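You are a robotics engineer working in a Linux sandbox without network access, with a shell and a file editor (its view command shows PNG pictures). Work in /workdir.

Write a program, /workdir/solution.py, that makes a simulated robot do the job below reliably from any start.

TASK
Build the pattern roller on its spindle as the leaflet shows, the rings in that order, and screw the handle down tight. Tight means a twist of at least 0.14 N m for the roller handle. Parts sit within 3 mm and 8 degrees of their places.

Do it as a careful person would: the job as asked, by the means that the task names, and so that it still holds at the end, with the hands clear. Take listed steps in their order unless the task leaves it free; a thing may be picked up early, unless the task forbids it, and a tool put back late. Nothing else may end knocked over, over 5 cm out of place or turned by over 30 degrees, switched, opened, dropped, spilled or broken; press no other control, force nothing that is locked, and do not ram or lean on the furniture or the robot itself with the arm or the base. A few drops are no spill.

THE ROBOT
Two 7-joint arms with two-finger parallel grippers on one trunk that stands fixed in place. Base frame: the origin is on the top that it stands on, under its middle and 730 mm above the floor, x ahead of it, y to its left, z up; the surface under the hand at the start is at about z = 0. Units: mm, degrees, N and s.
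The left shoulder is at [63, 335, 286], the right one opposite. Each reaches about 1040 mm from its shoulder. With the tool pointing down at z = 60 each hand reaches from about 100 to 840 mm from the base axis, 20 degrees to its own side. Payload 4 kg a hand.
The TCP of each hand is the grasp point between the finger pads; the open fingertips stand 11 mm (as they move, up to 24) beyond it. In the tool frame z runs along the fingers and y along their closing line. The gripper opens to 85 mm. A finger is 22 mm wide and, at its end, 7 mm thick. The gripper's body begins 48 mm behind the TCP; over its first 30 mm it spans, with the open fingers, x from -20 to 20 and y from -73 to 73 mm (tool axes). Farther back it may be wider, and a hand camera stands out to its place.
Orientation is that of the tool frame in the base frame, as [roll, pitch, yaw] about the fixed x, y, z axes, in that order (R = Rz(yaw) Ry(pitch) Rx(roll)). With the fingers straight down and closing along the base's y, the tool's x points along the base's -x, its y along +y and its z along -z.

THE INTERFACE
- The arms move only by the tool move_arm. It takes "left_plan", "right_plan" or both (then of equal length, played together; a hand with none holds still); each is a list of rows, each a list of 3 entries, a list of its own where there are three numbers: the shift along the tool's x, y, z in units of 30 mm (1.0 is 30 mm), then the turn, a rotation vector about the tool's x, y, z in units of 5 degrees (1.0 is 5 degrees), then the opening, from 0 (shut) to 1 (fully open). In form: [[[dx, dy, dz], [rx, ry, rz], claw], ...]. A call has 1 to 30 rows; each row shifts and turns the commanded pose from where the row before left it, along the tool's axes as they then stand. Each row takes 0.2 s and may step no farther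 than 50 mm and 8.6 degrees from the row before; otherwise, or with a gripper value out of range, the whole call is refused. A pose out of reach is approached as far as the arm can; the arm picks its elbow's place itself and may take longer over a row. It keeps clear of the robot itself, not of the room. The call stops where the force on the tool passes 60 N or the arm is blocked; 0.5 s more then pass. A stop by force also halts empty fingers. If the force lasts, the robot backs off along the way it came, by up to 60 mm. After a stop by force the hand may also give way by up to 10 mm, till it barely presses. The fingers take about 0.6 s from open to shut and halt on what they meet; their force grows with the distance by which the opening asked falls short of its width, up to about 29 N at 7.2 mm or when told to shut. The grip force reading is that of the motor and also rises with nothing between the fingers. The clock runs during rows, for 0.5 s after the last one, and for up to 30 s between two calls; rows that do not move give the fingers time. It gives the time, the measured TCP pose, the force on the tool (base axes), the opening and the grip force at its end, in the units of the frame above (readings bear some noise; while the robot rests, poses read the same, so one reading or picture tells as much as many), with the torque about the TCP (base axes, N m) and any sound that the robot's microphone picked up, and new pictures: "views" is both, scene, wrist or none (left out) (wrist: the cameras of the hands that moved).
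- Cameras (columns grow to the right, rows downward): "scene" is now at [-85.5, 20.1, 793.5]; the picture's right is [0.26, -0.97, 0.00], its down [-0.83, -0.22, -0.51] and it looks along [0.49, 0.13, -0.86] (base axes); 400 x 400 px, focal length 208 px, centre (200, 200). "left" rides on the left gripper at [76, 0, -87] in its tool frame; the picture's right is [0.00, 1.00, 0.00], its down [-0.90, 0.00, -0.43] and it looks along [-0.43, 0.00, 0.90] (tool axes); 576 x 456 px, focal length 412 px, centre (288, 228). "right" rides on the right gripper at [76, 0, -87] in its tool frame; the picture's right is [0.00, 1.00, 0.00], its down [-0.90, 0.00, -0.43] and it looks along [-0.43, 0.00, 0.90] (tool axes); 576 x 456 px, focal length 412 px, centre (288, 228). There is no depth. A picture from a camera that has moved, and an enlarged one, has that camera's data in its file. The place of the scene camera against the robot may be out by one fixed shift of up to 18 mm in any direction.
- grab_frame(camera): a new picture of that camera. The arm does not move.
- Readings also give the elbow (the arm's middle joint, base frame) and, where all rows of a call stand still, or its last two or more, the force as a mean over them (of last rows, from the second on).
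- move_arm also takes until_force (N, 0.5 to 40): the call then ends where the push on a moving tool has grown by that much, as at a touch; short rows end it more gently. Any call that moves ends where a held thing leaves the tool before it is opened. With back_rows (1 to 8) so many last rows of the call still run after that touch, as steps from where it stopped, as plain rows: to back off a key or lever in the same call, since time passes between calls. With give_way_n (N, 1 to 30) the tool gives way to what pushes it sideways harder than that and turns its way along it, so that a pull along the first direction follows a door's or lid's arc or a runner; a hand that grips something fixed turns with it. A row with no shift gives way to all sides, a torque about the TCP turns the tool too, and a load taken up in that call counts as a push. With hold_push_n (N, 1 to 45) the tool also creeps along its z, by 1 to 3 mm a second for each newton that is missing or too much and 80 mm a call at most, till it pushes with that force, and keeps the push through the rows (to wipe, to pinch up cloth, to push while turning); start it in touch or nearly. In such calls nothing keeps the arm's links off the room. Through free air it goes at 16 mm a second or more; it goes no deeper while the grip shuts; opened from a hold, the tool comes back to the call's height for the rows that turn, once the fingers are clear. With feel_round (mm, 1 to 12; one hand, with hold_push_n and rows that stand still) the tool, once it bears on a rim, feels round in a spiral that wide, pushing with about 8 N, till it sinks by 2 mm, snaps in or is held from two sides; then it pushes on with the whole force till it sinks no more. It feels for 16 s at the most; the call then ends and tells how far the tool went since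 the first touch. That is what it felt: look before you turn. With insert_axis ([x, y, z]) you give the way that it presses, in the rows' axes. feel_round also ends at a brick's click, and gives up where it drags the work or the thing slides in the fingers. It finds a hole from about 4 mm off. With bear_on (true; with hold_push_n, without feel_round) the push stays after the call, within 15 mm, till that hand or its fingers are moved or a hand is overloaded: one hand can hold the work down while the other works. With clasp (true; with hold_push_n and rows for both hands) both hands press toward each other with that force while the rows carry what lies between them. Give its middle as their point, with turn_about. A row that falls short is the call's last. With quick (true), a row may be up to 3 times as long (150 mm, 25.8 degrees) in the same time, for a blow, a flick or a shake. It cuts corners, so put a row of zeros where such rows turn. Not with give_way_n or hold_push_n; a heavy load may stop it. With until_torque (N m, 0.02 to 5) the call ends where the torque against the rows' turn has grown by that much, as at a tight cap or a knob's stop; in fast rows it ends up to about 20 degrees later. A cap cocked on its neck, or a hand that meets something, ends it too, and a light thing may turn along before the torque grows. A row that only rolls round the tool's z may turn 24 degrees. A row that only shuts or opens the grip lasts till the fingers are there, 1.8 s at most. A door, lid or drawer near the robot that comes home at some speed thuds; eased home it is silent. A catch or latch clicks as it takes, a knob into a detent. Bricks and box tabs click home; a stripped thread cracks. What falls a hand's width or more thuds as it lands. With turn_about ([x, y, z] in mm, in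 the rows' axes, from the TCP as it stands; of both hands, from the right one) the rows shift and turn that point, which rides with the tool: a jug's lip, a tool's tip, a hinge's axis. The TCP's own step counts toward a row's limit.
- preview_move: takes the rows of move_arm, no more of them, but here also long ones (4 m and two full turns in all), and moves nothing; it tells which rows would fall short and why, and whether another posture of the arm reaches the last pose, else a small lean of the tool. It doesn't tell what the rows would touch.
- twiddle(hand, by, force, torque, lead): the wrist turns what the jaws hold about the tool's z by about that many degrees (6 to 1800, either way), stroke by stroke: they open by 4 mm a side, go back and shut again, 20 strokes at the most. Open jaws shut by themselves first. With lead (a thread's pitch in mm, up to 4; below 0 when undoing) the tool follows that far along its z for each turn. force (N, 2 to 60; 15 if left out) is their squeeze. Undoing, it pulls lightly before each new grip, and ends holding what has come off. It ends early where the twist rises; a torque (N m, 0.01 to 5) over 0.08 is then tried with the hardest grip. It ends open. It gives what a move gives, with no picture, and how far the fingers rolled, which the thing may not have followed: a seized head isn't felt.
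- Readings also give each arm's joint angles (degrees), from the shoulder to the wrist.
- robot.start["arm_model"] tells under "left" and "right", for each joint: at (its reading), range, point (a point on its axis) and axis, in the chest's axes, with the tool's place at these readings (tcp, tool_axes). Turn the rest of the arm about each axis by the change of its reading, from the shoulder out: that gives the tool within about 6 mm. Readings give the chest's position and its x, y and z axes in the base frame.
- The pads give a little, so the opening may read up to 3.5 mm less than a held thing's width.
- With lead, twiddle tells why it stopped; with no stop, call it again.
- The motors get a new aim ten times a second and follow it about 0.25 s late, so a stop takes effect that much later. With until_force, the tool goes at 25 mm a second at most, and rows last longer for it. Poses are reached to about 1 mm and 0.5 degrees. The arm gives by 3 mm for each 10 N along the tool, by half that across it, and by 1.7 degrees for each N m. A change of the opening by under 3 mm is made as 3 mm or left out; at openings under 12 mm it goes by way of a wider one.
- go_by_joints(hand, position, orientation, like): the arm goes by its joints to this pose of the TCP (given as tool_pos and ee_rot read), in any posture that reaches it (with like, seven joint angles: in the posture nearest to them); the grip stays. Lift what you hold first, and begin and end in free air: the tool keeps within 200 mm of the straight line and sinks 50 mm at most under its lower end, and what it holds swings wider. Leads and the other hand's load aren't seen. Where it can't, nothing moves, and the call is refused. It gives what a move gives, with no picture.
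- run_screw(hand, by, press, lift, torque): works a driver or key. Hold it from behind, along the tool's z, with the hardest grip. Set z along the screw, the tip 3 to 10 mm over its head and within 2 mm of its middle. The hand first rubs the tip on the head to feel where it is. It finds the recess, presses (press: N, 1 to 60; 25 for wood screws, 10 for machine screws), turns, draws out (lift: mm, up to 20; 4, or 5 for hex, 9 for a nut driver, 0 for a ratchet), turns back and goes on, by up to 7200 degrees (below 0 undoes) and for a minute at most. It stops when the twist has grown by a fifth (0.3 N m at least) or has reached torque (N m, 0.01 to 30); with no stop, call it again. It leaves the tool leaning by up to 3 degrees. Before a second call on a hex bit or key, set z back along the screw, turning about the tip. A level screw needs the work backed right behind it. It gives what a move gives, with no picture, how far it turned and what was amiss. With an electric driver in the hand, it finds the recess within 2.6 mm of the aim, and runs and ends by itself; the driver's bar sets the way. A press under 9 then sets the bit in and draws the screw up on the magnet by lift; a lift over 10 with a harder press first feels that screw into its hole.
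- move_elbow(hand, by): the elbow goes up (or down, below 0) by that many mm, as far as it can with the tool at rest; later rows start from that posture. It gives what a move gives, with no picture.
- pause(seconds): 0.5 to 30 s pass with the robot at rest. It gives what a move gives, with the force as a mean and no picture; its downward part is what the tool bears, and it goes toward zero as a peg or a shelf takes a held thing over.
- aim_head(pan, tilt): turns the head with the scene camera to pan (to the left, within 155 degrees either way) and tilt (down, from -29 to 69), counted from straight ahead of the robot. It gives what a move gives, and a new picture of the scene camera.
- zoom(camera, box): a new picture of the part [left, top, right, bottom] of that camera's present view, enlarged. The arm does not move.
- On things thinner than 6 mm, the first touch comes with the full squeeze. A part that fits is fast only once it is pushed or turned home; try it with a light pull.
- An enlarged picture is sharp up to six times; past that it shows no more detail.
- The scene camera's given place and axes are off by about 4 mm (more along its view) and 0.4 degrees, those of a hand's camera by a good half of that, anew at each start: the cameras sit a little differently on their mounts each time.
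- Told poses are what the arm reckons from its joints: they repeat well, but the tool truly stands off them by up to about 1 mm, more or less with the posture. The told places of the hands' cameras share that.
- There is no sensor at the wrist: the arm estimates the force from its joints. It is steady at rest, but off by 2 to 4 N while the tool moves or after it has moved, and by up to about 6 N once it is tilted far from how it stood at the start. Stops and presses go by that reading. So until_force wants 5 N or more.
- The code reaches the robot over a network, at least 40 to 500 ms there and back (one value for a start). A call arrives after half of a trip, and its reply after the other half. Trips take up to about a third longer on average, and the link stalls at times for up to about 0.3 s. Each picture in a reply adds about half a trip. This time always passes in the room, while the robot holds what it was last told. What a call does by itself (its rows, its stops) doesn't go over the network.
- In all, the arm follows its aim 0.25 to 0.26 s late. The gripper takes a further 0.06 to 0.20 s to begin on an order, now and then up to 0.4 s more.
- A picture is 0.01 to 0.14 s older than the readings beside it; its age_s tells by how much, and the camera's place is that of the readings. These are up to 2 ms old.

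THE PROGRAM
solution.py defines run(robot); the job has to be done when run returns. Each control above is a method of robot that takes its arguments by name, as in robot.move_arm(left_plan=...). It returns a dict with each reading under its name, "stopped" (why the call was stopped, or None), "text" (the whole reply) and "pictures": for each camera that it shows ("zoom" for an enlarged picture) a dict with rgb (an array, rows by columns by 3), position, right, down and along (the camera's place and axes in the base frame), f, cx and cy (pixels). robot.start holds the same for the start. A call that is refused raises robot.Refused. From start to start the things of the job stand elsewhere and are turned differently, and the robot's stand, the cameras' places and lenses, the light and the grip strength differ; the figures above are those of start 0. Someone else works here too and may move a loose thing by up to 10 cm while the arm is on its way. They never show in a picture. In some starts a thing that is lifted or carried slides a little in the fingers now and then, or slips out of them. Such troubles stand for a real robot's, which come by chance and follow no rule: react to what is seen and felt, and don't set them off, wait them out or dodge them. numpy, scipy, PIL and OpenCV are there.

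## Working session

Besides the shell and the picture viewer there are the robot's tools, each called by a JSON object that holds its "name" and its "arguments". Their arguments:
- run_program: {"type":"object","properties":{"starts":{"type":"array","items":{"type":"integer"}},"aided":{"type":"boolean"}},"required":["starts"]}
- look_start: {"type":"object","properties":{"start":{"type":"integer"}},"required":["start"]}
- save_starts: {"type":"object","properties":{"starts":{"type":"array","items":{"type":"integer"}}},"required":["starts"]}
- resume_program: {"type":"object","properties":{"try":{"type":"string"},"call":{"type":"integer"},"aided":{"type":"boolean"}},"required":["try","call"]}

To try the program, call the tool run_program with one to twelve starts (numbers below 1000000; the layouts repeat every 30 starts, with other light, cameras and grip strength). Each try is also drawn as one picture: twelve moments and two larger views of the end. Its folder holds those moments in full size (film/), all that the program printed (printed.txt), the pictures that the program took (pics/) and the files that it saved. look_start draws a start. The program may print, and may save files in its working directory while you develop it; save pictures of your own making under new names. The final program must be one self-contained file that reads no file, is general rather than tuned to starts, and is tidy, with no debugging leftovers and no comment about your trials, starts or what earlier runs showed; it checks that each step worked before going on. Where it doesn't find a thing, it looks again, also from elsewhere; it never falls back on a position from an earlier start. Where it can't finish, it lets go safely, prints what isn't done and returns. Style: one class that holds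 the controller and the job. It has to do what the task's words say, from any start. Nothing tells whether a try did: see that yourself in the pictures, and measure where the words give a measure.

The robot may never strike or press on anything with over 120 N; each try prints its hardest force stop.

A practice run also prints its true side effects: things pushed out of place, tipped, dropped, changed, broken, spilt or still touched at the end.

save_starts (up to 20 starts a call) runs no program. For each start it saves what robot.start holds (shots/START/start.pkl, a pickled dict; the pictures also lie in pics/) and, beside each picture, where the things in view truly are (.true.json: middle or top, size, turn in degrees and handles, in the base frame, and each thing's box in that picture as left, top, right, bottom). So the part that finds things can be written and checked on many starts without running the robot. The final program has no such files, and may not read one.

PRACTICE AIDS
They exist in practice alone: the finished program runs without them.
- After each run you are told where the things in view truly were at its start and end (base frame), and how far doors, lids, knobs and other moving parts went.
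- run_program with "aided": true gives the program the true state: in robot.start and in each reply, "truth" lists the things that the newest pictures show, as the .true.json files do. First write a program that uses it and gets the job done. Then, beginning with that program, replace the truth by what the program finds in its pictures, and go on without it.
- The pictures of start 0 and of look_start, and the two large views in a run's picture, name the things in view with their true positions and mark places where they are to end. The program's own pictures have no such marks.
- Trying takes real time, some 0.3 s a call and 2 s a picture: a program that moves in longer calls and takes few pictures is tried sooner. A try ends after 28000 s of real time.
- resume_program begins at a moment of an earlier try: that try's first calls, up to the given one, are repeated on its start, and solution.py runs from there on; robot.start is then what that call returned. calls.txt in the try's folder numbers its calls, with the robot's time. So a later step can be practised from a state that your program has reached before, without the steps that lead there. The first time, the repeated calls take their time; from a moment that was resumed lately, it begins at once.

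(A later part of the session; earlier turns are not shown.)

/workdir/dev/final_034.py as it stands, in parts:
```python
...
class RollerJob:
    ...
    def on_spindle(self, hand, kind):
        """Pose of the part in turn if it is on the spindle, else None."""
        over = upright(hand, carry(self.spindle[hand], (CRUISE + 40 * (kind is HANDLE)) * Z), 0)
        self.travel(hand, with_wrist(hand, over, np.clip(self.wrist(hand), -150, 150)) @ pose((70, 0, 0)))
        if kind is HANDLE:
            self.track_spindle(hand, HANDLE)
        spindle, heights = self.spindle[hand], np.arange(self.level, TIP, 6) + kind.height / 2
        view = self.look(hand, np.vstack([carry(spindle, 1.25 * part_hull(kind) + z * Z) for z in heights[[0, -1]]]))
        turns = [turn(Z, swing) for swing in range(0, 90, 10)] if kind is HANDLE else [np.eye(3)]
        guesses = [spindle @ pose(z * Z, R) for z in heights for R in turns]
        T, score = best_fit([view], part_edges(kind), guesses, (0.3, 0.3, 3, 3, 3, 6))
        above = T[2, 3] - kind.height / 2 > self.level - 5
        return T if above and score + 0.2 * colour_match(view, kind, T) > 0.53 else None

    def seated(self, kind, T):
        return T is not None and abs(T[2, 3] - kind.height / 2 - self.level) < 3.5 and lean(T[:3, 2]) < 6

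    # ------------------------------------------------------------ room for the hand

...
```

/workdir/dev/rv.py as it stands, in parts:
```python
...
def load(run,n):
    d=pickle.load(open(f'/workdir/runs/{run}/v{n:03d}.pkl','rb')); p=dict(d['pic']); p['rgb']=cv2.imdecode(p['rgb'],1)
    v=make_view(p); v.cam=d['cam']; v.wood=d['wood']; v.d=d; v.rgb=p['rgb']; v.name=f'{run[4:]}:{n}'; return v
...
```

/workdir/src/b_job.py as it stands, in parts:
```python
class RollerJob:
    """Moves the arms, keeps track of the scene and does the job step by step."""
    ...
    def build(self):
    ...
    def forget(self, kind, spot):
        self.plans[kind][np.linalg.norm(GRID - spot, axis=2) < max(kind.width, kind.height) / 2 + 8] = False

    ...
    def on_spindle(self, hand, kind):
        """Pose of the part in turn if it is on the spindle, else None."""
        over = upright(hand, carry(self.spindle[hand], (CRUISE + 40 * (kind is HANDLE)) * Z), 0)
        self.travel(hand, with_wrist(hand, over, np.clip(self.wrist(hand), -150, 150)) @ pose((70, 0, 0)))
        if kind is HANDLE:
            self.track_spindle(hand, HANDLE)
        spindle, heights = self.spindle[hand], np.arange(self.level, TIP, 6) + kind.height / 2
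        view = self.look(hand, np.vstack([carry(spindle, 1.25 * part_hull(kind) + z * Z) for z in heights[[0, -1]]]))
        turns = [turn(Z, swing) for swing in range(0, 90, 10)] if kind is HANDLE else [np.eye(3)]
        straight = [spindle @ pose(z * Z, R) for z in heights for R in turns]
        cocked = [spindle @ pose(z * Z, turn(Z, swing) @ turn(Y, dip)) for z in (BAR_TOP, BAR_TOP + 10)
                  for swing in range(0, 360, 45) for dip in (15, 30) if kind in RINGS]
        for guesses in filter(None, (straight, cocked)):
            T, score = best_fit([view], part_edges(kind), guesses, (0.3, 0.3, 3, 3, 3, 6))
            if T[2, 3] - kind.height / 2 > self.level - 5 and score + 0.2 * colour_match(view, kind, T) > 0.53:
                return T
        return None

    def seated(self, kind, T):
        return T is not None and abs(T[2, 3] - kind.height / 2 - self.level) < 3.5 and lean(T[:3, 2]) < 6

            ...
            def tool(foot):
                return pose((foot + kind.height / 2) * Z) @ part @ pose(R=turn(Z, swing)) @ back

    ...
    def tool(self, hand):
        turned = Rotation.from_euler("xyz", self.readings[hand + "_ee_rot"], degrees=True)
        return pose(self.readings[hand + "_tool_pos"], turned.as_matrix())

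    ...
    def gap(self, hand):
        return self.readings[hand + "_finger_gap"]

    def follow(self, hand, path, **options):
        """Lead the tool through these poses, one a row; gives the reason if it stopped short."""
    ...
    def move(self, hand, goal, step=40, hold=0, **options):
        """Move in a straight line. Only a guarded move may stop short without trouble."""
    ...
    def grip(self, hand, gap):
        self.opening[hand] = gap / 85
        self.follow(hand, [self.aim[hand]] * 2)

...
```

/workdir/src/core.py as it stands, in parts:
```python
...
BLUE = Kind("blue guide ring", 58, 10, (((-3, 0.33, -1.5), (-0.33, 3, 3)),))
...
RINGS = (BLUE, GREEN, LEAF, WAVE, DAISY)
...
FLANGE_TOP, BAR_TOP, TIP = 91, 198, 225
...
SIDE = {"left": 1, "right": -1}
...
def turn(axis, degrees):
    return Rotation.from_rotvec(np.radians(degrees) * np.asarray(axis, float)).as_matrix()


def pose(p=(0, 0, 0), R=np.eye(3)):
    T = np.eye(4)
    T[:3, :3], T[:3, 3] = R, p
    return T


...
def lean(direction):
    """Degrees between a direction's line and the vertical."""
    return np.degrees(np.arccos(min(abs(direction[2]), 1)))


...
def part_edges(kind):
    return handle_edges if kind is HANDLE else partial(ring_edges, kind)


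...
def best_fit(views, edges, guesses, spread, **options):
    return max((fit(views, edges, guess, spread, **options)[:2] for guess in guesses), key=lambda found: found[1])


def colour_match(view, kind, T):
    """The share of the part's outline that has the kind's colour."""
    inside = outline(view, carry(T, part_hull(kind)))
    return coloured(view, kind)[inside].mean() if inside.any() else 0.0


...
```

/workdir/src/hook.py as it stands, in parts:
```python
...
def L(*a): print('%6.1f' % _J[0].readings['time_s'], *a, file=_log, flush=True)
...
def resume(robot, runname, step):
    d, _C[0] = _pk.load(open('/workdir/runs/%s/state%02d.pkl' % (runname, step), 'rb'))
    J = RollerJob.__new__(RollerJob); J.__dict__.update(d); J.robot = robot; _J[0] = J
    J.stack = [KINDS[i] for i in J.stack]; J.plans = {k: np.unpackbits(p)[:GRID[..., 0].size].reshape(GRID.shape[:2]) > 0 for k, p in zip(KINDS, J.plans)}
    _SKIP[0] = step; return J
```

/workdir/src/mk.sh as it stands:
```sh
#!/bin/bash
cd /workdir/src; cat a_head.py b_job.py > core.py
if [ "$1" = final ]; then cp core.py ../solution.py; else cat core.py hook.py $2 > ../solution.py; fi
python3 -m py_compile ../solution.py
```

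```bash
cd /workdir && cat > src/x8.py <<'E'

# ---- dev: only the first rings
LEAFLET_ORDER = LEAFLET_ORDER[:2]
RollerJob.add_handle = RollerJob.tighten = RollerJob.check_handle = lambda self: None
E
src/mk.sh dev x8.py
```

```text
(no output)
```

{"name": "run_program", "arguments": {"starts": [1060]}}

```text
start 1060: the program ran to its end; ended at 184 s after 98 calls; force stops 0; side effects: none; picture: runs/035_start1060/film.png
truly, at the start (base frame, mm): blue guide ring middle [273.0, -250.0, 15.0], turned 158.0 degrees; leaf pattern ring middle [238.0, 204.0, 16.0], turned 169.0 degrees; daisy pattern ring middle [489.0, -132.0, 17.0], turned -156.0 degrees; wave pattern ring middle [219.0, 83.0, 20.0], turned -7.0 degrees; leaf pattern ring middle [476.0, -21.0, 20.0], turned -32.0 degrees; daisy pattern ring middle [329.0, 60.0, 20.0], turned -166.0 degrees; wave pattern ring middle [274.0, -122.0, 20.0], turned 170.0 degrees; blue guide ring middle [434.0, 242.0, 5.0], turned 26.0 degrees; brass collar middle [339.0, -147.0, 17.0], turned 172.0 degrees; roller handle middle [269.0, -40.0, 24.0], turned 60.0 degrees; roller spindle middle [343.0, -25.0, 121.0], turned -90.0 degrees; pattern roller leaflet middle [614.0, 259.0, 133.0], turned -89.0 degrees; green guide ring middle [433.0, 155.0, 17.0], turned -90.0 degrees; pattern roller ware board middle [343.0, -25.0, 34.0], turned -90.0 degrees; green guide ring middle [433.0, -205.0, 17.0], turned -90.0 degrees
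truly, at the end (base frame, mm): blue guide ring middle [343.0, -25.0, 96.0], turned -90.0 degrees; leaf pattern ring middle [238.0, 204.0, 16.0], turned 169.0 degrees; daisy pattern ring middle [489.0, -132.0, 17.0], turned -156.0 degrees; wave pattern ring middle [219.0, 83.0, 20.0], turned -7.0 degrees; leaf pattern ring middle [343.0, -24.0, 109.0], turned 0.0 degrees; daisy pattern ring middle [329.0, 60.0, 20.0], turned -166.0 degrees; wave pattern ring middle [274.0, -122.0, 20.0], turned 170.0 degrees; blue guide ring middle [434.0, 242.0, 5.0], turned 26.0 degrees; brass collar middle [339.0, -147.0, 17.0], turned 172.0 degrees; roller handle middle [269.0, -40.0, 24.0], turned 60.0 degrees; black tray middle [238.0, -775.0, 15.0], turned -90.0 degrees
The roller is built and its handle is tight.
```

```bash
cd /workdir && cat > src/x9.py <<'E'

LEAFLET_ORDER = LEAFLET_ORDER[:2]
RollerJob.add_handle = RollerJob.tighten = RollerJob.check_handle = lambda self: None
def run(robot):
    J = resume(robot, '035_start1060', 1)
    J.readings.update(robot.start); J.aim = {h: J.tool(h) for h in SIDE}; J.out = {'right'}; J.begun = True
    J.opening['right'] = J.gap('right') / 85
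    J.forget(BLUE, np.array([273, -250.]))
    J.build()
E
src/mk.sh dev x9.py
```

```text
(no output)
```

{"name": "resume_program", "arguments": {"try": "034_start1060", "call": 58}}

```text
start 1060: the program ran to its end; ended at 214 s after 64 calls; force stops 0; side effects: none; picture: runs/036_start1060/film.png
truly, at the start (base frame, mm): blue guide ring middle [273.0, -250.0, 15.0], turned 158.0 degrees; leaf pattern ring middle [238.0, 204.0, 16.0], turned 169.0 degrees; daisy pattern ring middle [489.0, -132.0, 17.0], turned -156.0 degrees; wave pattern ring middle [219.0, 83.0, 20.0], turned -7.0 degrees; leaf pattern ring middle [476.0, -21.0, 20.0], turned -32.0 degrees; daisy pattern ring middle [329.0, 60.0, 20.0], turned -166.0 degrees; wave pattern ring middle [274.0, -122.0, 20.0], turned 170.0 degrees; blue guide ring middle [434.0, 242.0, 5.0], turned 26.0 degrees; brass collar middle [339.0, -147.0, 17.0], turned 172.0 degrees; roller handle middle [269.0, -40.0, 24.0], turned 60.0 degrees; roller spindle middle [343.0, -25.0, 121.0], turned -90.0 degrees; pattern roller leaflet middle [614.0, 259.0, 133.0], turned -89.0 degrees; green guide ring middle [433.0, 155.0, 17.0], turned -90.0 degrees; pattern roller ware board middle [343.0, -25.0, 34.0], turned -90.0 degrees; green guide ring middle [433.0, -205.0, 17.0], turned -90.0 degrees
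truly, at the end (base frame, mm): blue guide ring middle [343.0, -25.0, 96.0], turned 0.0 degrees; leaf pattern ring middle [238.0, 204.0, 16.0], turned 169.0 degrees; daisy pattern ring middle [489.0, -132.0, 17.0], turned -156.0 degrees; wave pattern ring middle [219.0, 83.0, 20.0], turned -7.0 degrees; leaf pattern ring middle [343.0, -25.0, 109.0], turned -1.0 degrees; daisy pattern ring middle [329.0, 60.0, 20.0], turned -166.0 degrees; wave pattern ring middle [274.0, -122.0, 20.0], turned 170.0 degrees; blue guide ring middle [434.0, 242.0, 5.0], turned 26.0 degrees; brass collar middle [339.0, -147.0, 17.0], turned 172.0 degrees; roller handle middle [269.0, -40.0, 24.0], turned 60.0 degrees; black tray middle [238.0, -775.0, 15.0], turned -90.0 degrees
The roller is built and its handle is tight.
```

```bash
cd /workdir && cut -c1-230 runs/036_start1060/log.txt | head -40; cat runs/036_start1060/printed.txt
```

```text
 120.1 #### step 1 blue guide ring call 31
 121.9   fit on_spindle [1] 0.32 [343.21 -25.27 197.16] lean 12.4 
 121.9   colour 0.86
 121.9   fit on_spindle [1] 0.71 [342.55 -25.94 197.04] lean 19.7 
 121.9   colour 0.88
 121.9 plan_grasp blue guide ring right [ 341.53  -31.18  211.93 -163.78   11.38  -45.18] 58.0 72.0 part in tool [   0.      0.     15.82 -180.      0.     80.  ] room [171.26  20.55]
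 127.8   fit grasp [2] 0.79 [ 342.88  -26.3   197.21   -9.37   18.28 -128.28] shift [ 0.32 -0.36  0.16] 
 131.1 guarded err [-0.35  0.34 -0.5 ] z 211.6 F [0.8, 0.9, -0.7] gap 72.0
 132.6 grip 46.0 tq 0.05 err [-0.25  0.14 -0.3 ] z 211.8 F [0.5, 0.6, -0.3] gap 58.0
 138.5   fit in_hand [3] 0.73 [310.17 -17.49 284.67] lean 0.3 
 138.5 in_hand [  0.68  -0.58  15.93 179.91  -0.78  44.47]
 138.5   fit track_spindle [4] 0.64 [342.8  -25.13   0.  ] lean 0.2 
 138.5 plan_threading [342.54 -26.02  20.92 179.53  -0.47  44.63] 160
 149.2 align miss [ 0.16  0.52 -0.02] [-0.03  0.13 -0.07] [0.9, 0.6, -1.1]
 151.5 lower 28.0 False [343.1 -25.9 221.1] err [ 0.36 -0.17 -0.59] z 221.1 F [0.7, 0.5, 0.6] gap 58.0
 157.0 align miss [-0.04 -0.48 -0.22] [-0.03  0.23 -0.07] [0.7, 1.1, 0.0]
 159.9 lower 40.8 False [342.3 -26.2 181.3] err [0.16 0.29 0.05] z 181.3 F [-0.1, -0.2, 0.4] gap 58.0
 161.2 grip 68.0 tq -0.01 err [0.16 0.29 0.05] z 181.3 F [0.1, -0.1, 0.7] gap 68.0
 163.5   fit on_spindle [5] 0.59 [342.9  -25.12  95.6 ] lean 1.7 
 163.5   colour 0.83
 163.5 add_ring ==== done blue guide ring
 163.5 #### step 2 leaf pattern ring call 63
 168.1   fit locate [7, 8] 0.73 [475.77 -20.93  20.5 ] lean 0.9 
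 168.1   fit locate [7, 8] 0.73 [475.78 -20.93  20.52] lean 0.9 
 168.1   colour 0.87
 168.1   colour 0.88
 168.1 inspect right leaf pattern ring [478.61 -21.2 ] (array([475.65, -20.94,  19.51,  -0.02,   0.02,  -0.  ]), 'lean 0.0', '')
 168.1 plan_grasp leaf pattern ring right [475.66 -20.94  35.07 179.98   0.02 -10.  ] 46.0 60.0 part in tool [  0.     0.    15.56 180.     0.   -10.  ] room [ 4.19 27.4 ]
 177.4   fit grasp [9] 0.76 [476.05 -21.08  19.26  -0.05   0.4   -0.  ] shift [ 0.39 -0.13 -0.24] 
 180.7 guarded err [-0.35 -0.33 -0.93] z 33.9 F [0.8, 0.7, 0.8] gap 60.1
 182.2 grip 34.0 tq -0.03 err [-0.35 -0.23 -0.63] z 34.2 F [0.7, 0.8, 1.5] gap 45.6
 188.2   fit in_hand [10] 0.68 [309.23 -18.09 287.09] lean 1.6 
 188.2 in_hand [   0.13   -0.83   15.12 -179.56    1.39   22.11]
 188.2   fit track_spindle [11] 0.68 [342.56 -25.    -0.  ] lean 0.2 
 188.2 plan_threading [ 343.15  -25.67   22.61 -179.92    1.6    22.77] 158
 198.1 align miss [-0.15  0.27 -0.01] [ 0.22 -0.   -0.03] [-0.5, 0.8, -0.1]
 200.4 lower 28.0 False [343.3 -25.5 223.8] err [-0.02 -0.31  0.04] z 223.8 F [-0.6, 0.4, 1.3] gap 45.6
 201.5 align miss [0.15 0.17 0.19] [ 0.22 -0.   -0.03] [-0.6, 0.5, 1.3]
 204.4 lower 43.2 False [343.  -25.5 180.3] err [-0.18 -0.14 -0.08] z 180.3 F [-0.7, 0.6, 0.4] gap 45.6
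 205.7 grip 56.0 tq -0.02 err [-0.18 -0.14  0.12] z 180.5 F [-0.7, 0.7, 0.8] gap 56.8
The roller is built and its handle is tight.
```

```bash
cd /workdir/dev && cat > os3.py <<'E'
from rv import *
from multiprocessing import Pool
def job(a):
    run,n,k=a
    v=load(run,n)
    d,_=pickle.load(open(f'/workdir/runs/{run}/state{k+1:02d}.pkl','rb'))
    hand=min(SIDE,key=lambda h:np.linalg.norm(v.d['tool'][h][:3,3]-v.cam[:3,3]))
    sp=d['spindle'][hand]
    if np.linalg.norm(v.d['T'][:2,3]-sp[:2,3])>4: return None
    kind=LEAFLET_ORDER[k]; level=FLANGE_TOP+sum(q.height for q in LEAFLET_ORDER[:k])
    g=[sp@pose(z*Z,turn(Z,s)@turn(Y,dip)) for z in (BAR_TOP,BAR_TOP+10) for s in range(0,360,45) for dip in (15,30)]
    T,s=best_fit([v],part_edges(kind),g,(0.3,0.3,3,3,3,6))
    T0,s0=best_fit([v],part_edges(kind),[sp@pose(z*Z) for z in np.arange(level,TIP,6)+kind.height/2],(0.3,0.3,3,3,3,6))
    return run,n,k,round(s0,2),round(s,2),round(lean(T0[:3,2]),1),round(lean(T[:3,2]),1),round(T0[2,3]-kind.height/2-level,1),round(T[2,3]-kind.height/2-level,1)
jobs=[]
for f in sorted(glob.glob('/workdir/runs/02[134]*/log.txt')):
    k=0;last=None
    for l in open(f):
        m=re.search(r'fit on_spindle \[(\d+)\]',l)
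        if m: last=int(m[1])
        if '==== done' in l:
            if k<8: jobs.append((f.split('/')[-2],last,k))
            k+=1
with Pool(4) as p: r=[x for x in p.map(job,jobs) if x]
print(len(r)); [print(*x) for x in sorted(r,key=lambda x:x[3]-x[4])[:10]]
print('wrong poses'); [print(*x) for x in sorted([x for x in r if x[6]>5 or abs(x[8])>3],key=lambda x:x[3]-x[4])[:6]]
E
time python3 os3.py 2>&1 | tail -20
```

```text
268
021_start82 68 7 0.78 0.79 0.3 0.3 -0.5 -0.6
021_start72 68 7 0.74 0.74 0.4 0.6 -0.2 -0.3
021_start73 75 7 0.78 0.78 0.2 0.4 -0.1 -0.1
021_start74 75 7 0.79 0.79 0.1 0.1 -0.5 -0.5
021_start80 68 7 0.76 0.76 0.5 0.7 -0.9 -1.2
021_start81 73 7 0.78 0.78 0.4 0.3 -1.0 -1.0
021_start83 68 7 0.77 0.77 0.4 0.4 -1.4 -1.4
021_start84 68 7 0.74 0.74 0.5 0.3 -0.3 -0.3
023_start100 74 7 0.76 0.76 0.2 0.3 -0.7 -0.7
023_start105 80 7 0.76 0.76 0.6 0.5 -0.8 -1.0
wrong poses
023_start100 46 3 0.57 0.28 1.2 35.7 -0.6 63.2
024_start108 26 1 0.61 0.32 1.7 19.8 0.1 94.1
021_start80 40 3 0.55 0.25 0.8 30.6 0.8 57.7
021_start71 38 2 0.55 0.24 0.5 14.7 0.1 87.8
021_start80 33 2 0.56 0.25 0.8 31.5 1.1 84.2
024_start102 33 2 0.53 0.22 1.2 30.8 1.6 82.7
real	0m49.989s
user	1m38.399s
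sys	0m0.680s
```

```bash
cd /workdir && python3 - <<'E'
p='src/b_job.py'; s=open(p).read()
old=s[s.index("        straight = [spindle @ pose(z * Z, R) for z in heights for R in turns]"):s.index("    def seated(")]
new='''        guesses = [spindle @ pose(z * Z, R) for z in heights for R in turns]
        if kind in RINGS:       # a ring may also sit cocked on the end of the bar
            guesses += [spindle @ pose(z * Z, turn(Z, swing) @ turn(Y, dip))
                        for z, swing, dip in product((BAR_TOP, BAR_TOP + 10), range(0, 360, 45), (15, 30))]
        T, score = best_fit([view], part_edges(kind), guesses, (0.3, 0.3, 3, 3, 3, 6))
        above = T[2, 3] - kind.height / 2 > self.level - 5
        return T if above and score + 0.2 * colour_match(view, kind, T) > 0.53 else None

'''
s=s.replace(old,new); open(p,'w').write(s)
E
cat > src/x10.py <<'E'

# ---- fault injection (dev): drop parts onto the stud
_rng = [None]; _DONE = set(); _ARM = [None]
_thread, _align = RollerJob.thread, RollerJob.align
def thread(self, hand):
    if _rng[0] is None: _rng[0] = np.random.default_rng(int(abs(np.sum(self.robot.start['left_tool_pos'])) * 10))
    key = len(self.stack); first = key not in _DONE; _DONE.add(key)
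    _ARM[0] = first and _rng[0].random() < .45
    return _thread(self, hand)
def align(self, hand, goal):
    r = _align(self, hand, goal)
    if _ARM[0]:
        _ARM[0] = None; g = _rng[0]
        d = (*g.uniform(-2.5, 2.5, 2), g.uniform(0, 12)); a = g.uniform(-45, 45) * (g.random() < .5); t = g.uniform(-10, 10)
        print('inject', len(self.stack), np.round(d), round(a), round(t)); L('$$$$ inject', len(self.stack), np.round(d), round(a), round(t))
        self.move(hand, pose(d) @ self.aim[hand] @ pose(R=turn(Z, a) @ turn(Y, t)))
        w = self.held[hand].width; self.grip(hand, w + 6); self.follow(hand, [self.aim[hand]] * 4)
        raise RuntimeError('injected')
    return r
RollerJob.thread, RollerJob.align = thread, align
E
src/mk.sh dev x10.py
```

```text
(no output)
```

{"name": "run_program", "arguments": {"starts": [150,153,156,159,162,165,168,171], "aided": true}}

```text
start 150: the program ran to its end; ended at 851 s after 547 calls; force stops 0; side effects: none; picture: runs/037_start150/film.png
truly, at the start (base frame, mm): blue guide ring middle [226.0, -126.0, 17.0], turned 21.0 degrees; leaf pattern ring middle [196.0, 258.0, 17.0], turned 123.0 degrees; daisy pattern ring middle [254.0, 98.0, 20.0], turned 54.0 degrees; wave pattern ring middle [278.0, 284.0, 20.0], turned 46.0 degrees; leaf pattern ring middle [354.0, -56.0, 20.0], turned 32.0 degrees; daisy pattern ring middle [314.0, 180.0, 20.0], turned -122.0 degrees; wave pattern ring middle [443.0, 51.0, 20.0], turned -166.0 degrees; blue guide ring middle [395.0, 367.0, 5.0], turned -179.0 degrees; brass collar middle [438.0, 118.0, 17.0], turned 30.0 degrees; roller handle middle [512.0, -25.0, 12.0], turned -16.0 degrees; roller spindle middle [343.0, 75.0, 121.0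], turned -90.0 degrees; green guide ring middle [433.0, -105.0, 17.0], turned -90.0 degrees; pattern roller leaflet middle [610.0, 285.0, 133.0], turned -88.0 degrees; green guide ring middle [433.0, 255.0, 17.0], turned -90.0 degrees; pattern roller ware board middle [343.0, 75.0, 34.0], turned -90.0 degrees
truly, at the end (base frame, mm): blue guide ring middle [344.0, 75.0, 96.0], turned -180.0 degrees; leaf pattern ring middle [344.0, 75.0, 153.0], turned 178.0 degrees; daisy pattern ring middle [344.0, 75.0, 123.0], turned -90.0 degrees; wave pattern ring middle [344.0, 75.0, 183.0], turned -91.0 degrees; leaf pattern ring middle [344.0, 75.0, 108.0], turned -180.0 degrees; daisy pattern ring middle [344.0, 75.0, 168.0], turned 179.0 degrees; wave pattern ring middle [343.0, 75.0, 138.0], turned -90.0 degrees; blue guide ring middle [344.0, 75.0, 196.0], turned 88.0 degrees; brass collar middle [344.0, 75.0, 206.0], turned -24.0 degrees; roller handle middle [344.0, 75.0, 245.0], turned -155.0 degrees; black tray middle [238.0, -675.0, 15.0], turned -90.0 degrees; blue peg stamp middle [388.0, -715.0, 31.0], turned -90.0 degrees
inject 0 [ 2. -0.  6.] 0 -2
blue guide ring: injected
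inject 1 [ 0. -1.  9.] 0 9
leaf pattern ring: injected
inject 4 [ 1.  2. 10.] 0 3
leaf pattern ring: injected
inject 5 [ 2. -1. 12.] -9 0
daisy pattern ring: injected
wave pattern ring: it is not in the fingers
The roller is built and its handle is tight.

start 153: the program ran to its end; ended at 1039 s after 613 calls; force stops 0; side effects: none; picture: runs/037_start153/film.png
truly, at the start (base frame, mm): blue guide ring middle [296.0, -288.0, 17.0], turned 175.0 degrees; leaf pattern ring middle [195.0, 136.0, 16.0], turned 54.0 degrees; daisy pattern ring middle [254.0, -139.0, 20.0], turned 113.0 degrees; wave pattern ring middle [199.0, 37.0, 18.0], turned -40.0 degrees; leaf pattern ring middle [412.0, -93.0, 20.0], turned -86.0 degrees; daisy pattern ring middle [327.0, 33.0, 20.0], turned -109.0 degrees; wave pattern ring middle [227.0, -45.0, 20.0], turned -9.0 degrees; blue guide ring middle [343.0, 105.0, 17.0], turned -90.0 degrees; brass collar middle [402.0, 21.0, 17.0], turned -164.0 degrees; roller handle middle [371.0, -259.0, 24.0], turned 168.0 degrees; roller spindle middle [343.0, -75.0, 121.0], turned -90.0 degrees; pattern roller leaflet middle [603.0, 133.0, 133.0], turned -91.0 degrees; green guide ring middle [433.0, 105.0, 17.0], turned -90.0 degrees; pattern roller ware board middle [343.0, -75.0, 34.0], turned -90.0 degrees; green guide ring middle [433.0, -255.0, 17.0], turned -90.0 degrees
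truly, at the end (base frame, mm): blue guide ring middle [343.0, -75.0, 196.0], turned -93.0 degrees; leaf pattern ring middle [343.0, -75.0, 153.0], turned -92.0 degrees; daisy pattern ring middle [343.0, -75.0, 168.0], turned -2.0 degrees; wave pattern ring middle [343.0, -75.0, 183.0], turned -93.0 degrees; leaf pattern ring middle [342.0, -75.0, 108.0], turned -91.0 degrees; daisy pattern ring middle [343.0, -75.0, 123.0], turned 179.0 degrees; wave pattern ring middle [343.0, -75.0, 138.0], turned -92.0 degrees; blue guide ring middle [343.0, -75.0, 96.0], turned 178.0 degrees; brass collar middle [342.0, -74.0, 206.0], turned -16.0 degrees; roller handle middle [343.0, -75.0, 245.0], turned 162.0 degrees
inject 0 [-0.  1.  5.] -8 2
blue guide ring: injected
inject 1 [ 1. -2. 10.] 29 -4
leaf pattern ring: injected
inject 4 [ 1. -1.  8.] 0 -9
leaf pattern ring: injected
inject 7 [ 2. -1. 11.] 18 8
blue guide ring: injected
inject 8 [ 2.  2. 11.] 0 0
brass collar: injected
brass collar: it is not in the fingers
The roller is built and its handle is tight.

start 156: the program ran to its end; ended at 896 s after 509 calls; force stops 0; side effects: none; picture: runs/037_start156/film.png
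truly, at the start (base frame, mm): blue guide ring middle [468.0, -10.0, 17.0], turned 106.0 degrees; leaf pattern ring middle [235.0, 254.0, 16.0], turned 103.0 degrees; daisy pattern ring middle [235.0, -181.0, 20.0], turned -1.0 degrees; wave pattern ring middle [227.0, 0.0, 20.0], turned 80.0 degrees; leaf pattern ring middle [197.0, -98.0, 17.0], turned 167.0 degrees; daisy pattern ring middle [474.0, 65.0, 20.0], turned 102.0 degrees; wave pattern ring middle [272.0, -92.0, 20.0], turned 135.0 degrees; blue guide ring middle [343.0, 205.0, 17.0], turned -90.0 degrees; brass collar middle [233.0, 60.0, 17.0], turned -103.0 degrees; roller handle middle [340.0, 121.0, 24.0], turned -151.0 degrees; roller spindle middle [343.0, 25.0, 121.0], turned -90.0 degrees; green guide ring middle [433.0, 205.0, 17.0], turned -90.0 degrees; pattern roller ware board middle [343.0, 25.0, 34.0], turned -90.0 degrees; pattern roller leaflet middle [610.0, 358.0, 133.0], turned -86.0 degrees; green guide ring middle [433.0, -155.0, 17.0], turned -90.0 degrees
truly, at the end (base frame, mm): blue guide ring middle [343.0, 25.0, 96.0], turned 179.0 degrees; leaf pattern ring middle [343.0, 25.0, 153.0], turned 89.0 degrees; daisy pattern ring middle [343.0, 25.0, 168.0], turned -2.0 degrees; wave pattern ring middle [343.0, 25.0, 138.0], turned 178.0 degrees; leaf pattern ring middle [343.0, 25.0, 108.0], turned 89.0 degrees; daisy pattern ring middle [343.0, 25.0, 123.0], turned -2.0 degrees; wave pattern ring middle [343.0, 25.0, 183.0], turned 178.0 degrees; blue guide ring middle [343.0, 25.0, 196.0], turned 176.0 degrees; brass collar middle [344.0, 25.0, 206.0], turned -97.0 degrees; roller handle middle [343.0, 25.0, 245.0], turned -72.0 degrees; black tray middle [238.0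, -725.0, 15.0], turned -90.0 degrees
inject 0 [-1. -1.  8.] -23 5
blue guide ring: injected
daisy pattern ring: it has been moved
inject 2 [0. 2. 6.] 19 9
daisy pattern ring: injected
inject 4 [ 1.  2. 11.] 0 -6
leaf pattern ring: injected
inject 6 [-1. -0.  8.] 0 4
wave pattern ring: injected
inject 7 [ 0. -0.  1.] 0 7
blue guide ring: injected
The roller is built and its handle is tight.

start 159: the program ran to its end; ended at 966 s after 571 calls; force stops 0; side effects: pin rim1 on the floor; picture: runs/037_start159/film.png
truly, at the start (base frame, mm): blue guide ring middle [145.0, -191.0, 14.0], turned 116.0 degrees; leaf pattern ring middle [174.0, 252.0, 17.0], turned 85.0 degrees; daisy pattern ring middle [430.0, 25.0, 20.0], turned -85.0 degrees; wave pattern ring middle [364.0, 50.0, 20.0], turned 10.0 degrees; leaf pattern ring middle [234.0, -81.0, 20.0], turned -76.0 degrees; daisy pattern ring middle [219.0, 4.0, 20.0], turned 47.0 degrees; wave pattern ring middle [313.0, -177.0, 20.0], turned 96.0 degrees; blue guide ring middle [305.0, 160.0, 17.0], turned 81.0 degrees; brass collar middle [420.0, 117.0, 17.0], turned 171.0 degrees; roller handle middle [157.0, -11.0, 24.0], turned 171.0 degrees; green guide ring middle [383.0, -155.0, 17.0], turned -90.0 degrees; roller spindle middle [293.0, 25.0, 121.0], turned -90.0 degrees; green guide ring middle [383.0, 205.0, 17.0], turned -90.0 degrees; pattern roller ware board middle [293.0, 25.0, 34.0], turned -90.0 degrees; pattern roller leaflet middle [568.0, 316.0, 133.0], turned -91.0 degrees
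truly, at the end (base frame, mm): blue guide ring middle [293.0, 25.0, 96.0], turned 90.0 degrees; leaf pattern ring middle [293.0, 25.0, 153.0], turned 89.0 degrees; daisy pattern ring middle [293.0, 25.0, 168.0], turned -1.0 degrees; wave pattern ring middle [293.0, 25.0, 138.0], turned 0.0 degrees; leaf pattern ring middle [293.0, 25.0, 108.0], turned -1.0 degrees; daisy pattern ring middle [293.0, 25.0, 123.0], turned 179.0 degrees; wave pattern ring middle [293.0, 25.0, 183.0], turned 179.0 degrees; brass collar middle [420.0, 117.0, 17.0], turned 171.0 degrees; roller handle middle [157.0, -11.0, 24.0], turned 171.0 degrees; black tray middle [188.0, -725.0, 15.0], turned -90.0 degrees; blue peg stamp middle [338.0, -765.0, 31.0], turned -90.0 degrees; stout former middle [378.0, -653.0, 21.0], turned -90.0 degrees; slim former middle [378.0, -696.0, 15.0], turned -90.0 degrees
inject 0 [-2.  2.  6.] 0 8
blue guide ring: injected
inject 1 [-2.  0.  8.] 0 9
leaf pattern ring: injected
inject 2 [ 2. -2. 11.] 0 -2
daisy pattern ring: injected
inject 3 [-2. -1.  2.] 0 8
wave pattern ring: injected
inject 4 [-2.  2.  9.] 0 -8
leaf pattern ring: injected
inject 6 [-0.  2.  8.] 0 3
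wave pattern ring: injected
blue guide ring: it is nowhere in sight
blue guide ring: it is nowhere in sight
blue guide ring: it is nowhere in sight
blue guide ring: it is nowhere in sight
blue guide ring: it is nowhere in sight
blue guide ring: it is nowhere in sight
blue guide ring: it is nowhere in sight
Not done: blue guide ring, brass collar, setting the handle on, tightening the handle, seeing the handle seated

start 162: the program ran to its end; ended at 893 s after 544 calls; force stops 0; side effects: none; picture: runs/037_start162/film.png
truly, at the start (base frame, mm): blue guide ring middle [198.0, -232.0, 15.0], turned -5.0 degrees; leaf pattern ring middle [241.0, 184.0, 20.0], turned -1.0 degrees; daisy pattern ring middle [321.0, -252.0, 17.0], turned -45.0 degrees; wave pattern ring middle [424.0, 78.0, 20.0], turned -138.0 degrees; leaf pattern ring middle [424.0, -43.0, 20.0], turned 107.0 degrees; daisy pattern ring middle [250.0, 68.0, 20.0], turned 7.0 degrees; wave pattern ring middle [326.0, -147.0, 20.0], turned 38.0 degrees; blue guide ring middle [347.0, 274.0, 5.0], turned 71.0 degrees; brass collar middle [268.0, -11.0, 17.0], turned 163.0 degrees; roller handle middle [425.0, 18.0, 24.0], turned 113.0 degrees; roller spindle middle [343.0, -25.0, 121.0], turned -90.0 degrees; pattern roller leaflet middle [604.0, 242.0, 133.0], turned -91.0 degrees; green guide ring middle [433.0, 155.0, 17.0], turned -90.0 degrees; pattern roller ware board middle [343.0, -25.0, 34.0], turned -90.0 degrees; green guide ring middle [433.0, -205.0, 17.0], turned -90.0 degrees; stout former middle [428.0, -703.0, 21.0], turned -90.0 degrees
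truly, at the end (base frame, mm): blue guide ring middle [343.0, -25.0, 96.0], turned -89.0 degrees; leaf pattern ring middle [343.0, -24.0, 153.0], turned 0.0 degrees; daisy pattern ring middle [343.0, -24.0, 168.0], turned 90.0 degrees; wave pattern ring middle [343.0, -25.0, 183.0], turned 90.0 degrees; leaf pattern ring middle [343.0, -25.0, 108.0], turned 90.0 degrees; daisy pattern ring middle [343.0, -25.0, 123.0], turned 90.0 degrees; wave pattern ring middle [343.0, -24.0, 138.0], turned 90.0 degrees; blue guide ring middle [343.0, -25.0, 196.0], turned -90.0 degrees; brass collar middle [343.0, -25.0, 206.0], turned 171.0 degrees; roller handle middle [343.0, -25.0, 245.0], turned -69.0 degrees; black tray middle [238.0, -775.0, 15.0], turned -90.0 degrees
inject 2 [ 0. -1. 11.] 0 -9
daisy pattern ring: injected
inject 3 [ 1.  1. 10.] 0 9
wave pattern ring: injected
inject 4 [-2. -2.  1.] 0 3
leaf pattern ring: injected
inject 6 [-1.  1.  2.] -23 -9
wave pattern ring: injected
inject 7 [ 2. -0.  2.] -20 1
blue guide ring: injected
The roller is built and its handle is tight.

start 165: the program ran to its end; ended at 870 s after 546 calls; force stops 0; side effects: none; picture: runs/037_start165/film.png
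truly, at the start (base frame, mm): blue guide ring middle [239.0, -143.0, 17.0], turned 77.0 degrees; leaf pattern ring middle [243.0, 231.0, 20.0], turned -126.0 degrees; daisy pattern ring middle [199.0, -41.0, 18.0], turned -82.0 degrees; wave pattern ring middle [221.0, 149.0, 20.0], turned -142.0 degrees; leaf pattern ring middle [443.0, 20.0, 20.0], turned 133.0 degrees; daisy pattern ring middle [395.0, 122.0, 20.0], turned -110.0 degrees; wave pattern ring middle [353.0, -93.0, 20.0], turned -107.0 degrees; blue guide ring middle [343.0, 205.0, 17.0], turned -90.0 degrees; brass collar middle [482.0, 132.0, 17.0], turned -35.0 degrees; roller handle middle [221.0, 21.0, 24.0], turned 161.0 degrees; roller spindle middle [343.0, 25.0, 121.0], turned -90.0 degrees; green guide ring middle [433.0, -155.0, 17.0], turned -90.0 degrees; green guide ring middle [433.0, 205.0, 17.0], turned -90.0 degrees; pattern roller ware board middle [343.0, 25.0, 34.0], turned -90.0 degrees
truly, at the end (base frame, mm): blue guide ring middle [343.0, 25.0, 196.0], turned 177.0 degrees; leaf pattern ring middle [343.0, 25.0, 153.0], turned 87.0 degrees; daisy pattern ring middle [343.0, 25.0, 168.0], turned -92.0 degrees; wave pattern ring middle [343.0, 25.0, 183.0], turned 87.0 degrees; leaf pattern ring middle [343.0, 25.0, 108.0], turned 89.0 degrees; daisy pattern ring middle [343.0, 25.0, 123.0], turned 89.0 degrees; wave pattern ring middle [343.0, 25.0, 138.0], turned -92.0 degrees; blue guide ring middle [343.0, 25.0, 96.0], turned 90.0 degrees; brass collar middle [343.0, 25.0, 206.0], turned -100.0 degrees; roller handle middle [343.0, 25.0, 245.0], turned -87.0 degrees; black tray middle [238.0, -725.0, 15.0], turned -90.0 degrees
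blue guide ring: it is not seated on the stack
blue guide ring: the spindle is not where it was
inject 1 [ 0. -0.  5.] 0 -5
leaf pattern ring: injected
daisy pattern ring: it is not in the fingers
inject 5 [-1.  1.  1.] 4 -9
daisy pattern ring: injected
freeing the right hand: the right arm stopped: out of reach
inject 7 [ 2.  0. 11.] 0 -1
blue guide ring: injected
The roller is built and its handle is tight.

start 168: the program ran to its end; ended at 799 s after 499 calls; force stops 0; side effects: none; picture: runs/037_start168/film.png
truly, at the start (base frame, mm): blue guide ring middle [272.0, -124.0, 17.0], turned 152.0 degrees; leaf pattern ring middle [141.0, 110.0, 15.0], turned 1.0 degrees; daisy pattern ring middle [221.0, 32.0, 20.0], turned 26.0 degrees; wave pattern ring middle [200.0, 200.0, 20.0], turned 170.0 degrees; leaf pattern ring middle [314.0, -44.0, 20.0], turned 77.0 degrees; daisy pattern ring middle [322.0, 161.0, 20.0], turned 151.0 degrees; wave pattern ring middle [419.0, -23.0, 20.0], turned 92.0 degrees; blue guide ring middle [278.0, 394.0, 5.0], turned 120.0 degrees; brass collar middle [421.0, 126.0, 17.0], turned -49.0 degrees; roller handle middle [157.0, 51.0, 24.0], turned -158.0 degrees; roller spindle middle [293.0, 75.0, 121.0], turned -90.0 degrees; pattern roller ware board middle [293.0, 75.0, 34.0], turned -90.0 degrees; green guide ring middle [383.0, 255.0, 17.0], turned -90.0 degrees; green guide ring middle [383.0, -105.0, 17.0], turned -90.0 degrees; pattern roller leaflet middle [570.0, 366.0, 133.0], turned -91.0 degrees
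truly, at the end (base frame, mm): blue guide ring middle [293.0, 75.0, 96.0], turned -89.0 degrees; leaf pattern ring middle [293.0, 75.0, 153.0], turned -91.0 degrees; daisy pattern ring middle [293.0, 74.0, 168.0], turned -90.0 degrees; wave pattern ring middle [293.0, 74.0, 183.0], turned 89.0 degrees; leaf pattern ring middle [292.0, 75.0, 108.0], turned -180.0 degrees; daisy pattern ring middle [292.0, 74.0, 123.0], turned 179.0 degrees; wave pattern ring middle [292.0, 74.0, 138.0], turned 179.0 degrees; blue guide ring middle [293.0, 74.0, 196.0], turned -1.0 degrees; brass collar middle [293.0, 74.0, 206.0], turned -143.0 degrees; roller handle middle [293.0, 75.0, 245.0], turned -167.0 degrees; black tray middle [188.0, -675.0, 15.0], turned -90.0 degrees; blue peg stamp middle [338.0, -715.0, 31.0], turned -90.0 degrees; stout former middle [378.0, -603.0, 21.0], turned -90.0 degrees; red peg stamp middle [338.0, -770.0, 31.0], turned -90.0 degrees; slim former middle [378.0, -646.0, 15.0], turned -90.0 degrees; green peg stamp middle [393.0, -715.0, 31.0], turned -90.0 degrees
inject 2 [2. 1. 4.] 0 -2
daisy pattern ring: injected
inject 9 [ 0. -1.  0.] -21 -5
setting the handle on: injected
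The roller is built and its handle is tight.

start 171: the program ran to its end; ended at 1071 s after 599 calls; force stops 0; side effects: none; picture: runs/037_start171/film.png
truly, at the start (base frame, mm): blue guide ring middle [216.0, -88.0, 17.0], turned -126.0 degrees; leaf pattern ring middle [195.0, 39.0, 16.0], turned 40.0 degrees; daisy pattern ring middle [240.0, 128.0, 20.0], turned -120.0 degrees; wave pattern ring middle [193.0, 267.0, 16.0], turned -32.0 degrees; leaf pattern ring middle [438.0, 150.0, 20.0], turned 176.0 degrees; daisy pattern ring middle [431.0, 223.0, 20.0], turned -142.0 degrees; wave pattern ring middle [307.0, -59.0, 20.0], turned 93.0 degrees; blue guide ring middle [343.0, 305.0, 17.0], turned -90.0 degrees; brass collar middle [375.0, 34.0, 17.0], turned 95.0 degrees; roller handle middle [308.0, 67.0, 24.0], turned -19.0 degrees; roller spindle middle [343.0, 125.0, 121.0], turned -90.0 degrees; green guide ring middle [433.0, 305.0, 17.0], turned -90.0 degrees; pattern roller leaflet middle [606.0, 360.0, 133.0], turned -87.0 degrees; pattern roller ware board middle [343.0, 125.0, 34.0], turned -90.0 degrees; green guide ring middle [433.0, -55.0, 17.0], turned -90.0 degrees
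truly, at the end (base frame, mm): blue guide ring middle [343.0, 125.0, 196.0], turned -1.0 degrees; leaf pattern ring middle [343.0, 125.0, 153.0], turned -1.0 degrees; daisy pattern ring middle [343.0, 125.0, 123.0], turned -1.0 degrees; wave pattern ring middle [343.0, 125.0, 183.0], turned -1.0 degrees; leaf pattern ring middle [343.0, 125.0, 108.0], turned 180.0 degrees; daisy pattern ring middle [343.0, 125.0, 168.0], turned 89.0 degrees; wave pattern ring middle [343.0, 125.0, 138.0], turned 179.0 degrees; blue guide ring middle [343.0, 125.0, 96.0], turned 180.0 degrees; brass collar middle [342.0, 125.0, 206.0], turned 103.0 degrees; roller handle middle [343.0, 125.0, 245.0], turned -171.0 degrees; black tray middle [238.0, -625.0, 15.0], turned -90.0 degrees; blue peg stamp middle [388.0, -665.0, 31.0], turned -90.0 degrees; red peg stamp middle [388.0, -720.0, 31.0], turned -90.0 degrees
inject 0 [-2. -1.  4.] 0 -3
blue guide ring: injected
inject 4 [ 2. -0.  8.] 0 -9
leaf pattern ring: injected
inject 8 [ 0. -2.  3.] 0 9
brass collar: injected
inject 9 [0. 1. 3.] 0 -3
setting the handle on: injected
The roller is built and its handle is tight.
```

```bash
cd /workdir; src/mk.sh final; sed -n '/#### step 1 /,/#### step 2 /p' runs/037_start159/log.txt | cut -c1-210; grep -n "heard\|blue" runs/037_start159/log.txt | cut -c1-200 | head -30
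```

```text
  74.3 #### step 1 blue guide ring call 31
  82.3   fit locate [14, 15] 0.74 [305.89 159.43  18.12] lean 1.2 truth blue g d=[ 0.89 -0.57  1.12] tilt 0 yaw 81.0
  82.3   fit locate [14, 15] 0.74 [305.89 159.43  18.11] lean 1.3 truth blue g d=[ 0.89 -0.57  1.11] tilt 0 yaw 81.0
  82.3   colour 0.91
  82.3   colour 0.91
  82.3 inspect right blue guide ring [302.59 156.11] (array([305.99, 159.33,  17.02,  -0.02,  -0.02,   0.  ]), 'lean 0.0', 'truth blue g d=[ 0.99 -0.67  0.02] tilt 0 yaw 81.0')
  82.3 plan_grasp blue guide ring right [305.98 159.34  32.83 179.97   0.02  70.  ] 58.0 72.0 part in tool [  0.     0.    15.82 180.     0.    70.  ] room [ 5.17 23.38]
  90.9   fit grasp [16] 0.80 [305.74 160.03  17.16  -0.66  -0.    -0.  ] shift [-0.25  0.7   0.14] 
  94.0 guarded err [-0.14 -0.64 -0.67] z 32.3 F [0.0, -0.7, 0.1] gap 72.0
  95.4 grip 46.0 tq 0.17 err [-0.04 -0.34  0.13] z 33.1 F [0.1, -0.9, 0.6] gap 57.6
 101.4   fit in_hand [17] 0.71 [282.71  -8.33 281.68] lean 0.5 truth blue g d=[ 0.71 -0.33 -0.32] tilt 0 yaw 79.0
 101.4 in_hand [ -0.23   0.98  19.32 179.24  -0.02  83.2 ]
 101.4   fit track_spindle [18] 0.57 [294.    24.56  -0.  ] lean 0.0 
 101.4 plan_threading [ 293.04   24.65   24.32 -179.97   -0.78   82.95] 156
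 105.5 align miss [-0.04 -0.25  0.68] [-0.03  0.22  0.15] [0.7, 0.2, 0.6]
 105.5 $$$$ inject 0 [-2.  2.  6.] 0 8
 107.5 note {'heard': 'thud'}
 107.5 grip 64.0 tq 0.06 err [ 0.14 -0.22  0.29] z 260.0 F [0.3, -0.1, 0.0] gap 64.3
 108.9 note {'heard': 'thud, thud'}
 108.9 !! thread RuntimeError('injected') right
 111.3 grip 84.3 tq 0.05 err [ 0.14 -0.32  0.19] z 259.9 F [0.3, -0.1, -0.1] gap 84.5
 112.3 free right
 114.2   fit on_spindle [20] 0.16 [293.91  24.48 224.41] lean 2.8 
 114.2   colour 0.00
 132.7   fit locate [22, 23] 0.74 [ 145.1  -192.74   13.75] lean 16.8 truth blue g d=[ 0.1  -1.74 -0.25] tilt 19 yaw 116.0
 132.7   fit locate [22, 23] 0.74 [ 145.1  -192.74   13.75] lean 16.7 truth blue g d=[ 0.1  -1.74 -0.25] tilt 19 yaw 116.0
 132.7   colour 0.93
 132.7   colour 0.92
 132.7 inspect left blue guide ring [ 153.29 -190.71] (array([ 145.07, -192.61,   13.11,    1.92,   16.58, -150.44]), 'lean 16.7', 'truth blue g d=[ 0.07 -1.61 -0.89] tilt 19 yaw 116.0')
 132.7 plan_grasp blue guide ring left [ 143.55 -193.95   28.85 -176.11   -6.23    9.41] 58.0 72.0 part in tool [   0.      0.     15.87 -176.55   -9.39  159.72] room [ 7.59 15.85]
 142.6   fit grasp [24] 0.79 [ 145.1  -192.67   13.27    1.73   18.13 -150.39] shift [ 0.03 -0.06  0.15] 
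 145.5 guarded err [ 0.12  0.42 -0.21] z 28.8 F [-0.7, -0.8, 3.9] gap 72.3
 146.9 grip 46.0 tq 0.13 err [0.02 0.22 0.39] z 29.4 F [-0.6, -1.0, 4.8] gap 57.9
 156.3   fit in_hand [25] 0.71 [273.15  31.11 295.26] lean 0.8 truth blue g d=[-0.85 -0.89 -0.74] tilt 1 yaw 89.0
 156.3 in_hand [  -0.98    0.53   16.54 -176.35  -11.05  160.59]
 156.3   fit track_spindle [26] 0.62 [293.6   23.84  -0.  ] lean 0.1 
 156.3 plan_threading [297.83  23.03  21.01 179.72  11.52 -18.81] 158
 160.1 align miss [-0.23  0.07  0.39] [0.12 0.02 0.19] [-1.3, 0.0, 1.2]
 162.3 lower 28.0 False [297.6  23.  221.5] err [-0.32 -0.61 -0.29] z 221.5 F [-1.3, 0.5, 2.7] gap 57.9
 164.3 align miss [-0.23 -0.03  0.19] [0.12 0.12 0.19] [-1.0, -0.2, 1.5]
 167.1 lower 43.2 False [297.3  23.2 178.9] err [-0.15 -0.31  0.34] z 178.9 F [-1.9, -0.5, 3.0] gap 57.9
 168.3 grip 68.0 tq -0.05 err [-0.05 -0.21  0.34] z 178.9 F [-1.9, -0.4, 3.3] gap 68.5
 169.9   fit on_spindle [27] 0.68 [293.39  23.56  94.5 ] lean 0.8 truth blue g d=[ 0.39 -1.44 -1.5 ] tilt 0 yaw 90.0
 169.9   colour 0.85
 169.9 add_ring ==== done blue guide ring
 169.9 #### step 2 leaf pattern ring call 94
16:  74.3 #### step 1 blue guide ring call 31
17:  82.3   fit locate [14, 15] 0.74 [305.89 159.43  18.12] lean 1.2 truth blue g d=[ 0.89 -0.57  1.12] tilt 0 yaw 81.0
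18:  82.3   fit locate [14, 15] 0.74 [305.89 159.43  18.11] lean 1.3 truth blue g d=[ 0.89 -0.57  1.11] tilt 0 yaw 81.0
21:  82.3 inspect right blue guide ring [302.59 156.11] (array([305.99, 159.33,  17.02,  -0.02,  -0.02,   0.  ]), 'lean 0.0', 'truth blue g d=[ 0.99 -0.67  0.02] tilt 0 yaw 81.0')
22:  82.3 plan_grasp blue guide ring right [305.98 159.34  32.83 179.97   0.02  70.  ] 58.0 72.0 part in tool [  0.     0.    15.82 180.     0.    70.  ] room [ 5.17 23.38]
26: 101.4   fit in_hand [17] 0.71 [282.71  -8.33 281.68] lean 0.5 truth blue g d=[ 0.71 -0.33 -0.32] tilt 0 yaw 79.0
32: 107.5 note {'heard': 'thud'}
34: 108.9 note {'heard': 'thud, thud'}
40: 132.7   fit locate [22, 23] 0.74 [ 145.1  -192.74   13.75] lean 16.8 truth blue g d=[ 0.1  -1.74 -0.25] tilt 19 yaw 116.0
41: 132.7   fit locate [22, 23] 0.74 [ 145.1  -192.74   13.75] lean 16.7 truth blue g d=[ 0.1  -1.74 -0.25] tilt 19 yaw 116.0
44: 132.7 inspect left blue guide ring [ 153.29 -190.71] (array([ 145.07, -192.61,   13.11,    1.92,   16.58, -150.44]), 'lean 16.7', 'truth blue g d=[ 0.07 -1.61 -0.89] tilt 19 yaw 116.0')
45: 132.7 plan_grasp blue guide ring left [ 143.55 -193.95   28.85 -176.11   -6.23    9.41] 58.0 72.0 part in tool [   0.      0.     15.87 -176.55   -9.39  159.72] room [ 7.59 15.85]
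49: 156.3   fit in_hand [25] 0.71 [273.15  31.11 295.26] lean 0.8 truth blue g d=[-0.85 -0.89 -0.74] tilt 1 yaw 89.0
58: 169.9   fit on_spindle [27] 0.68 [293.39  23.56  94.5 ] lean 0.8 truth blue g d=[ 0.39 -1.44 -1.5 ] tilt 0 yaw 90.0
60: 169.9 add_ring ==== done blue guide ring
213: 463.3 #### step 8 blue guide ring call 317
```

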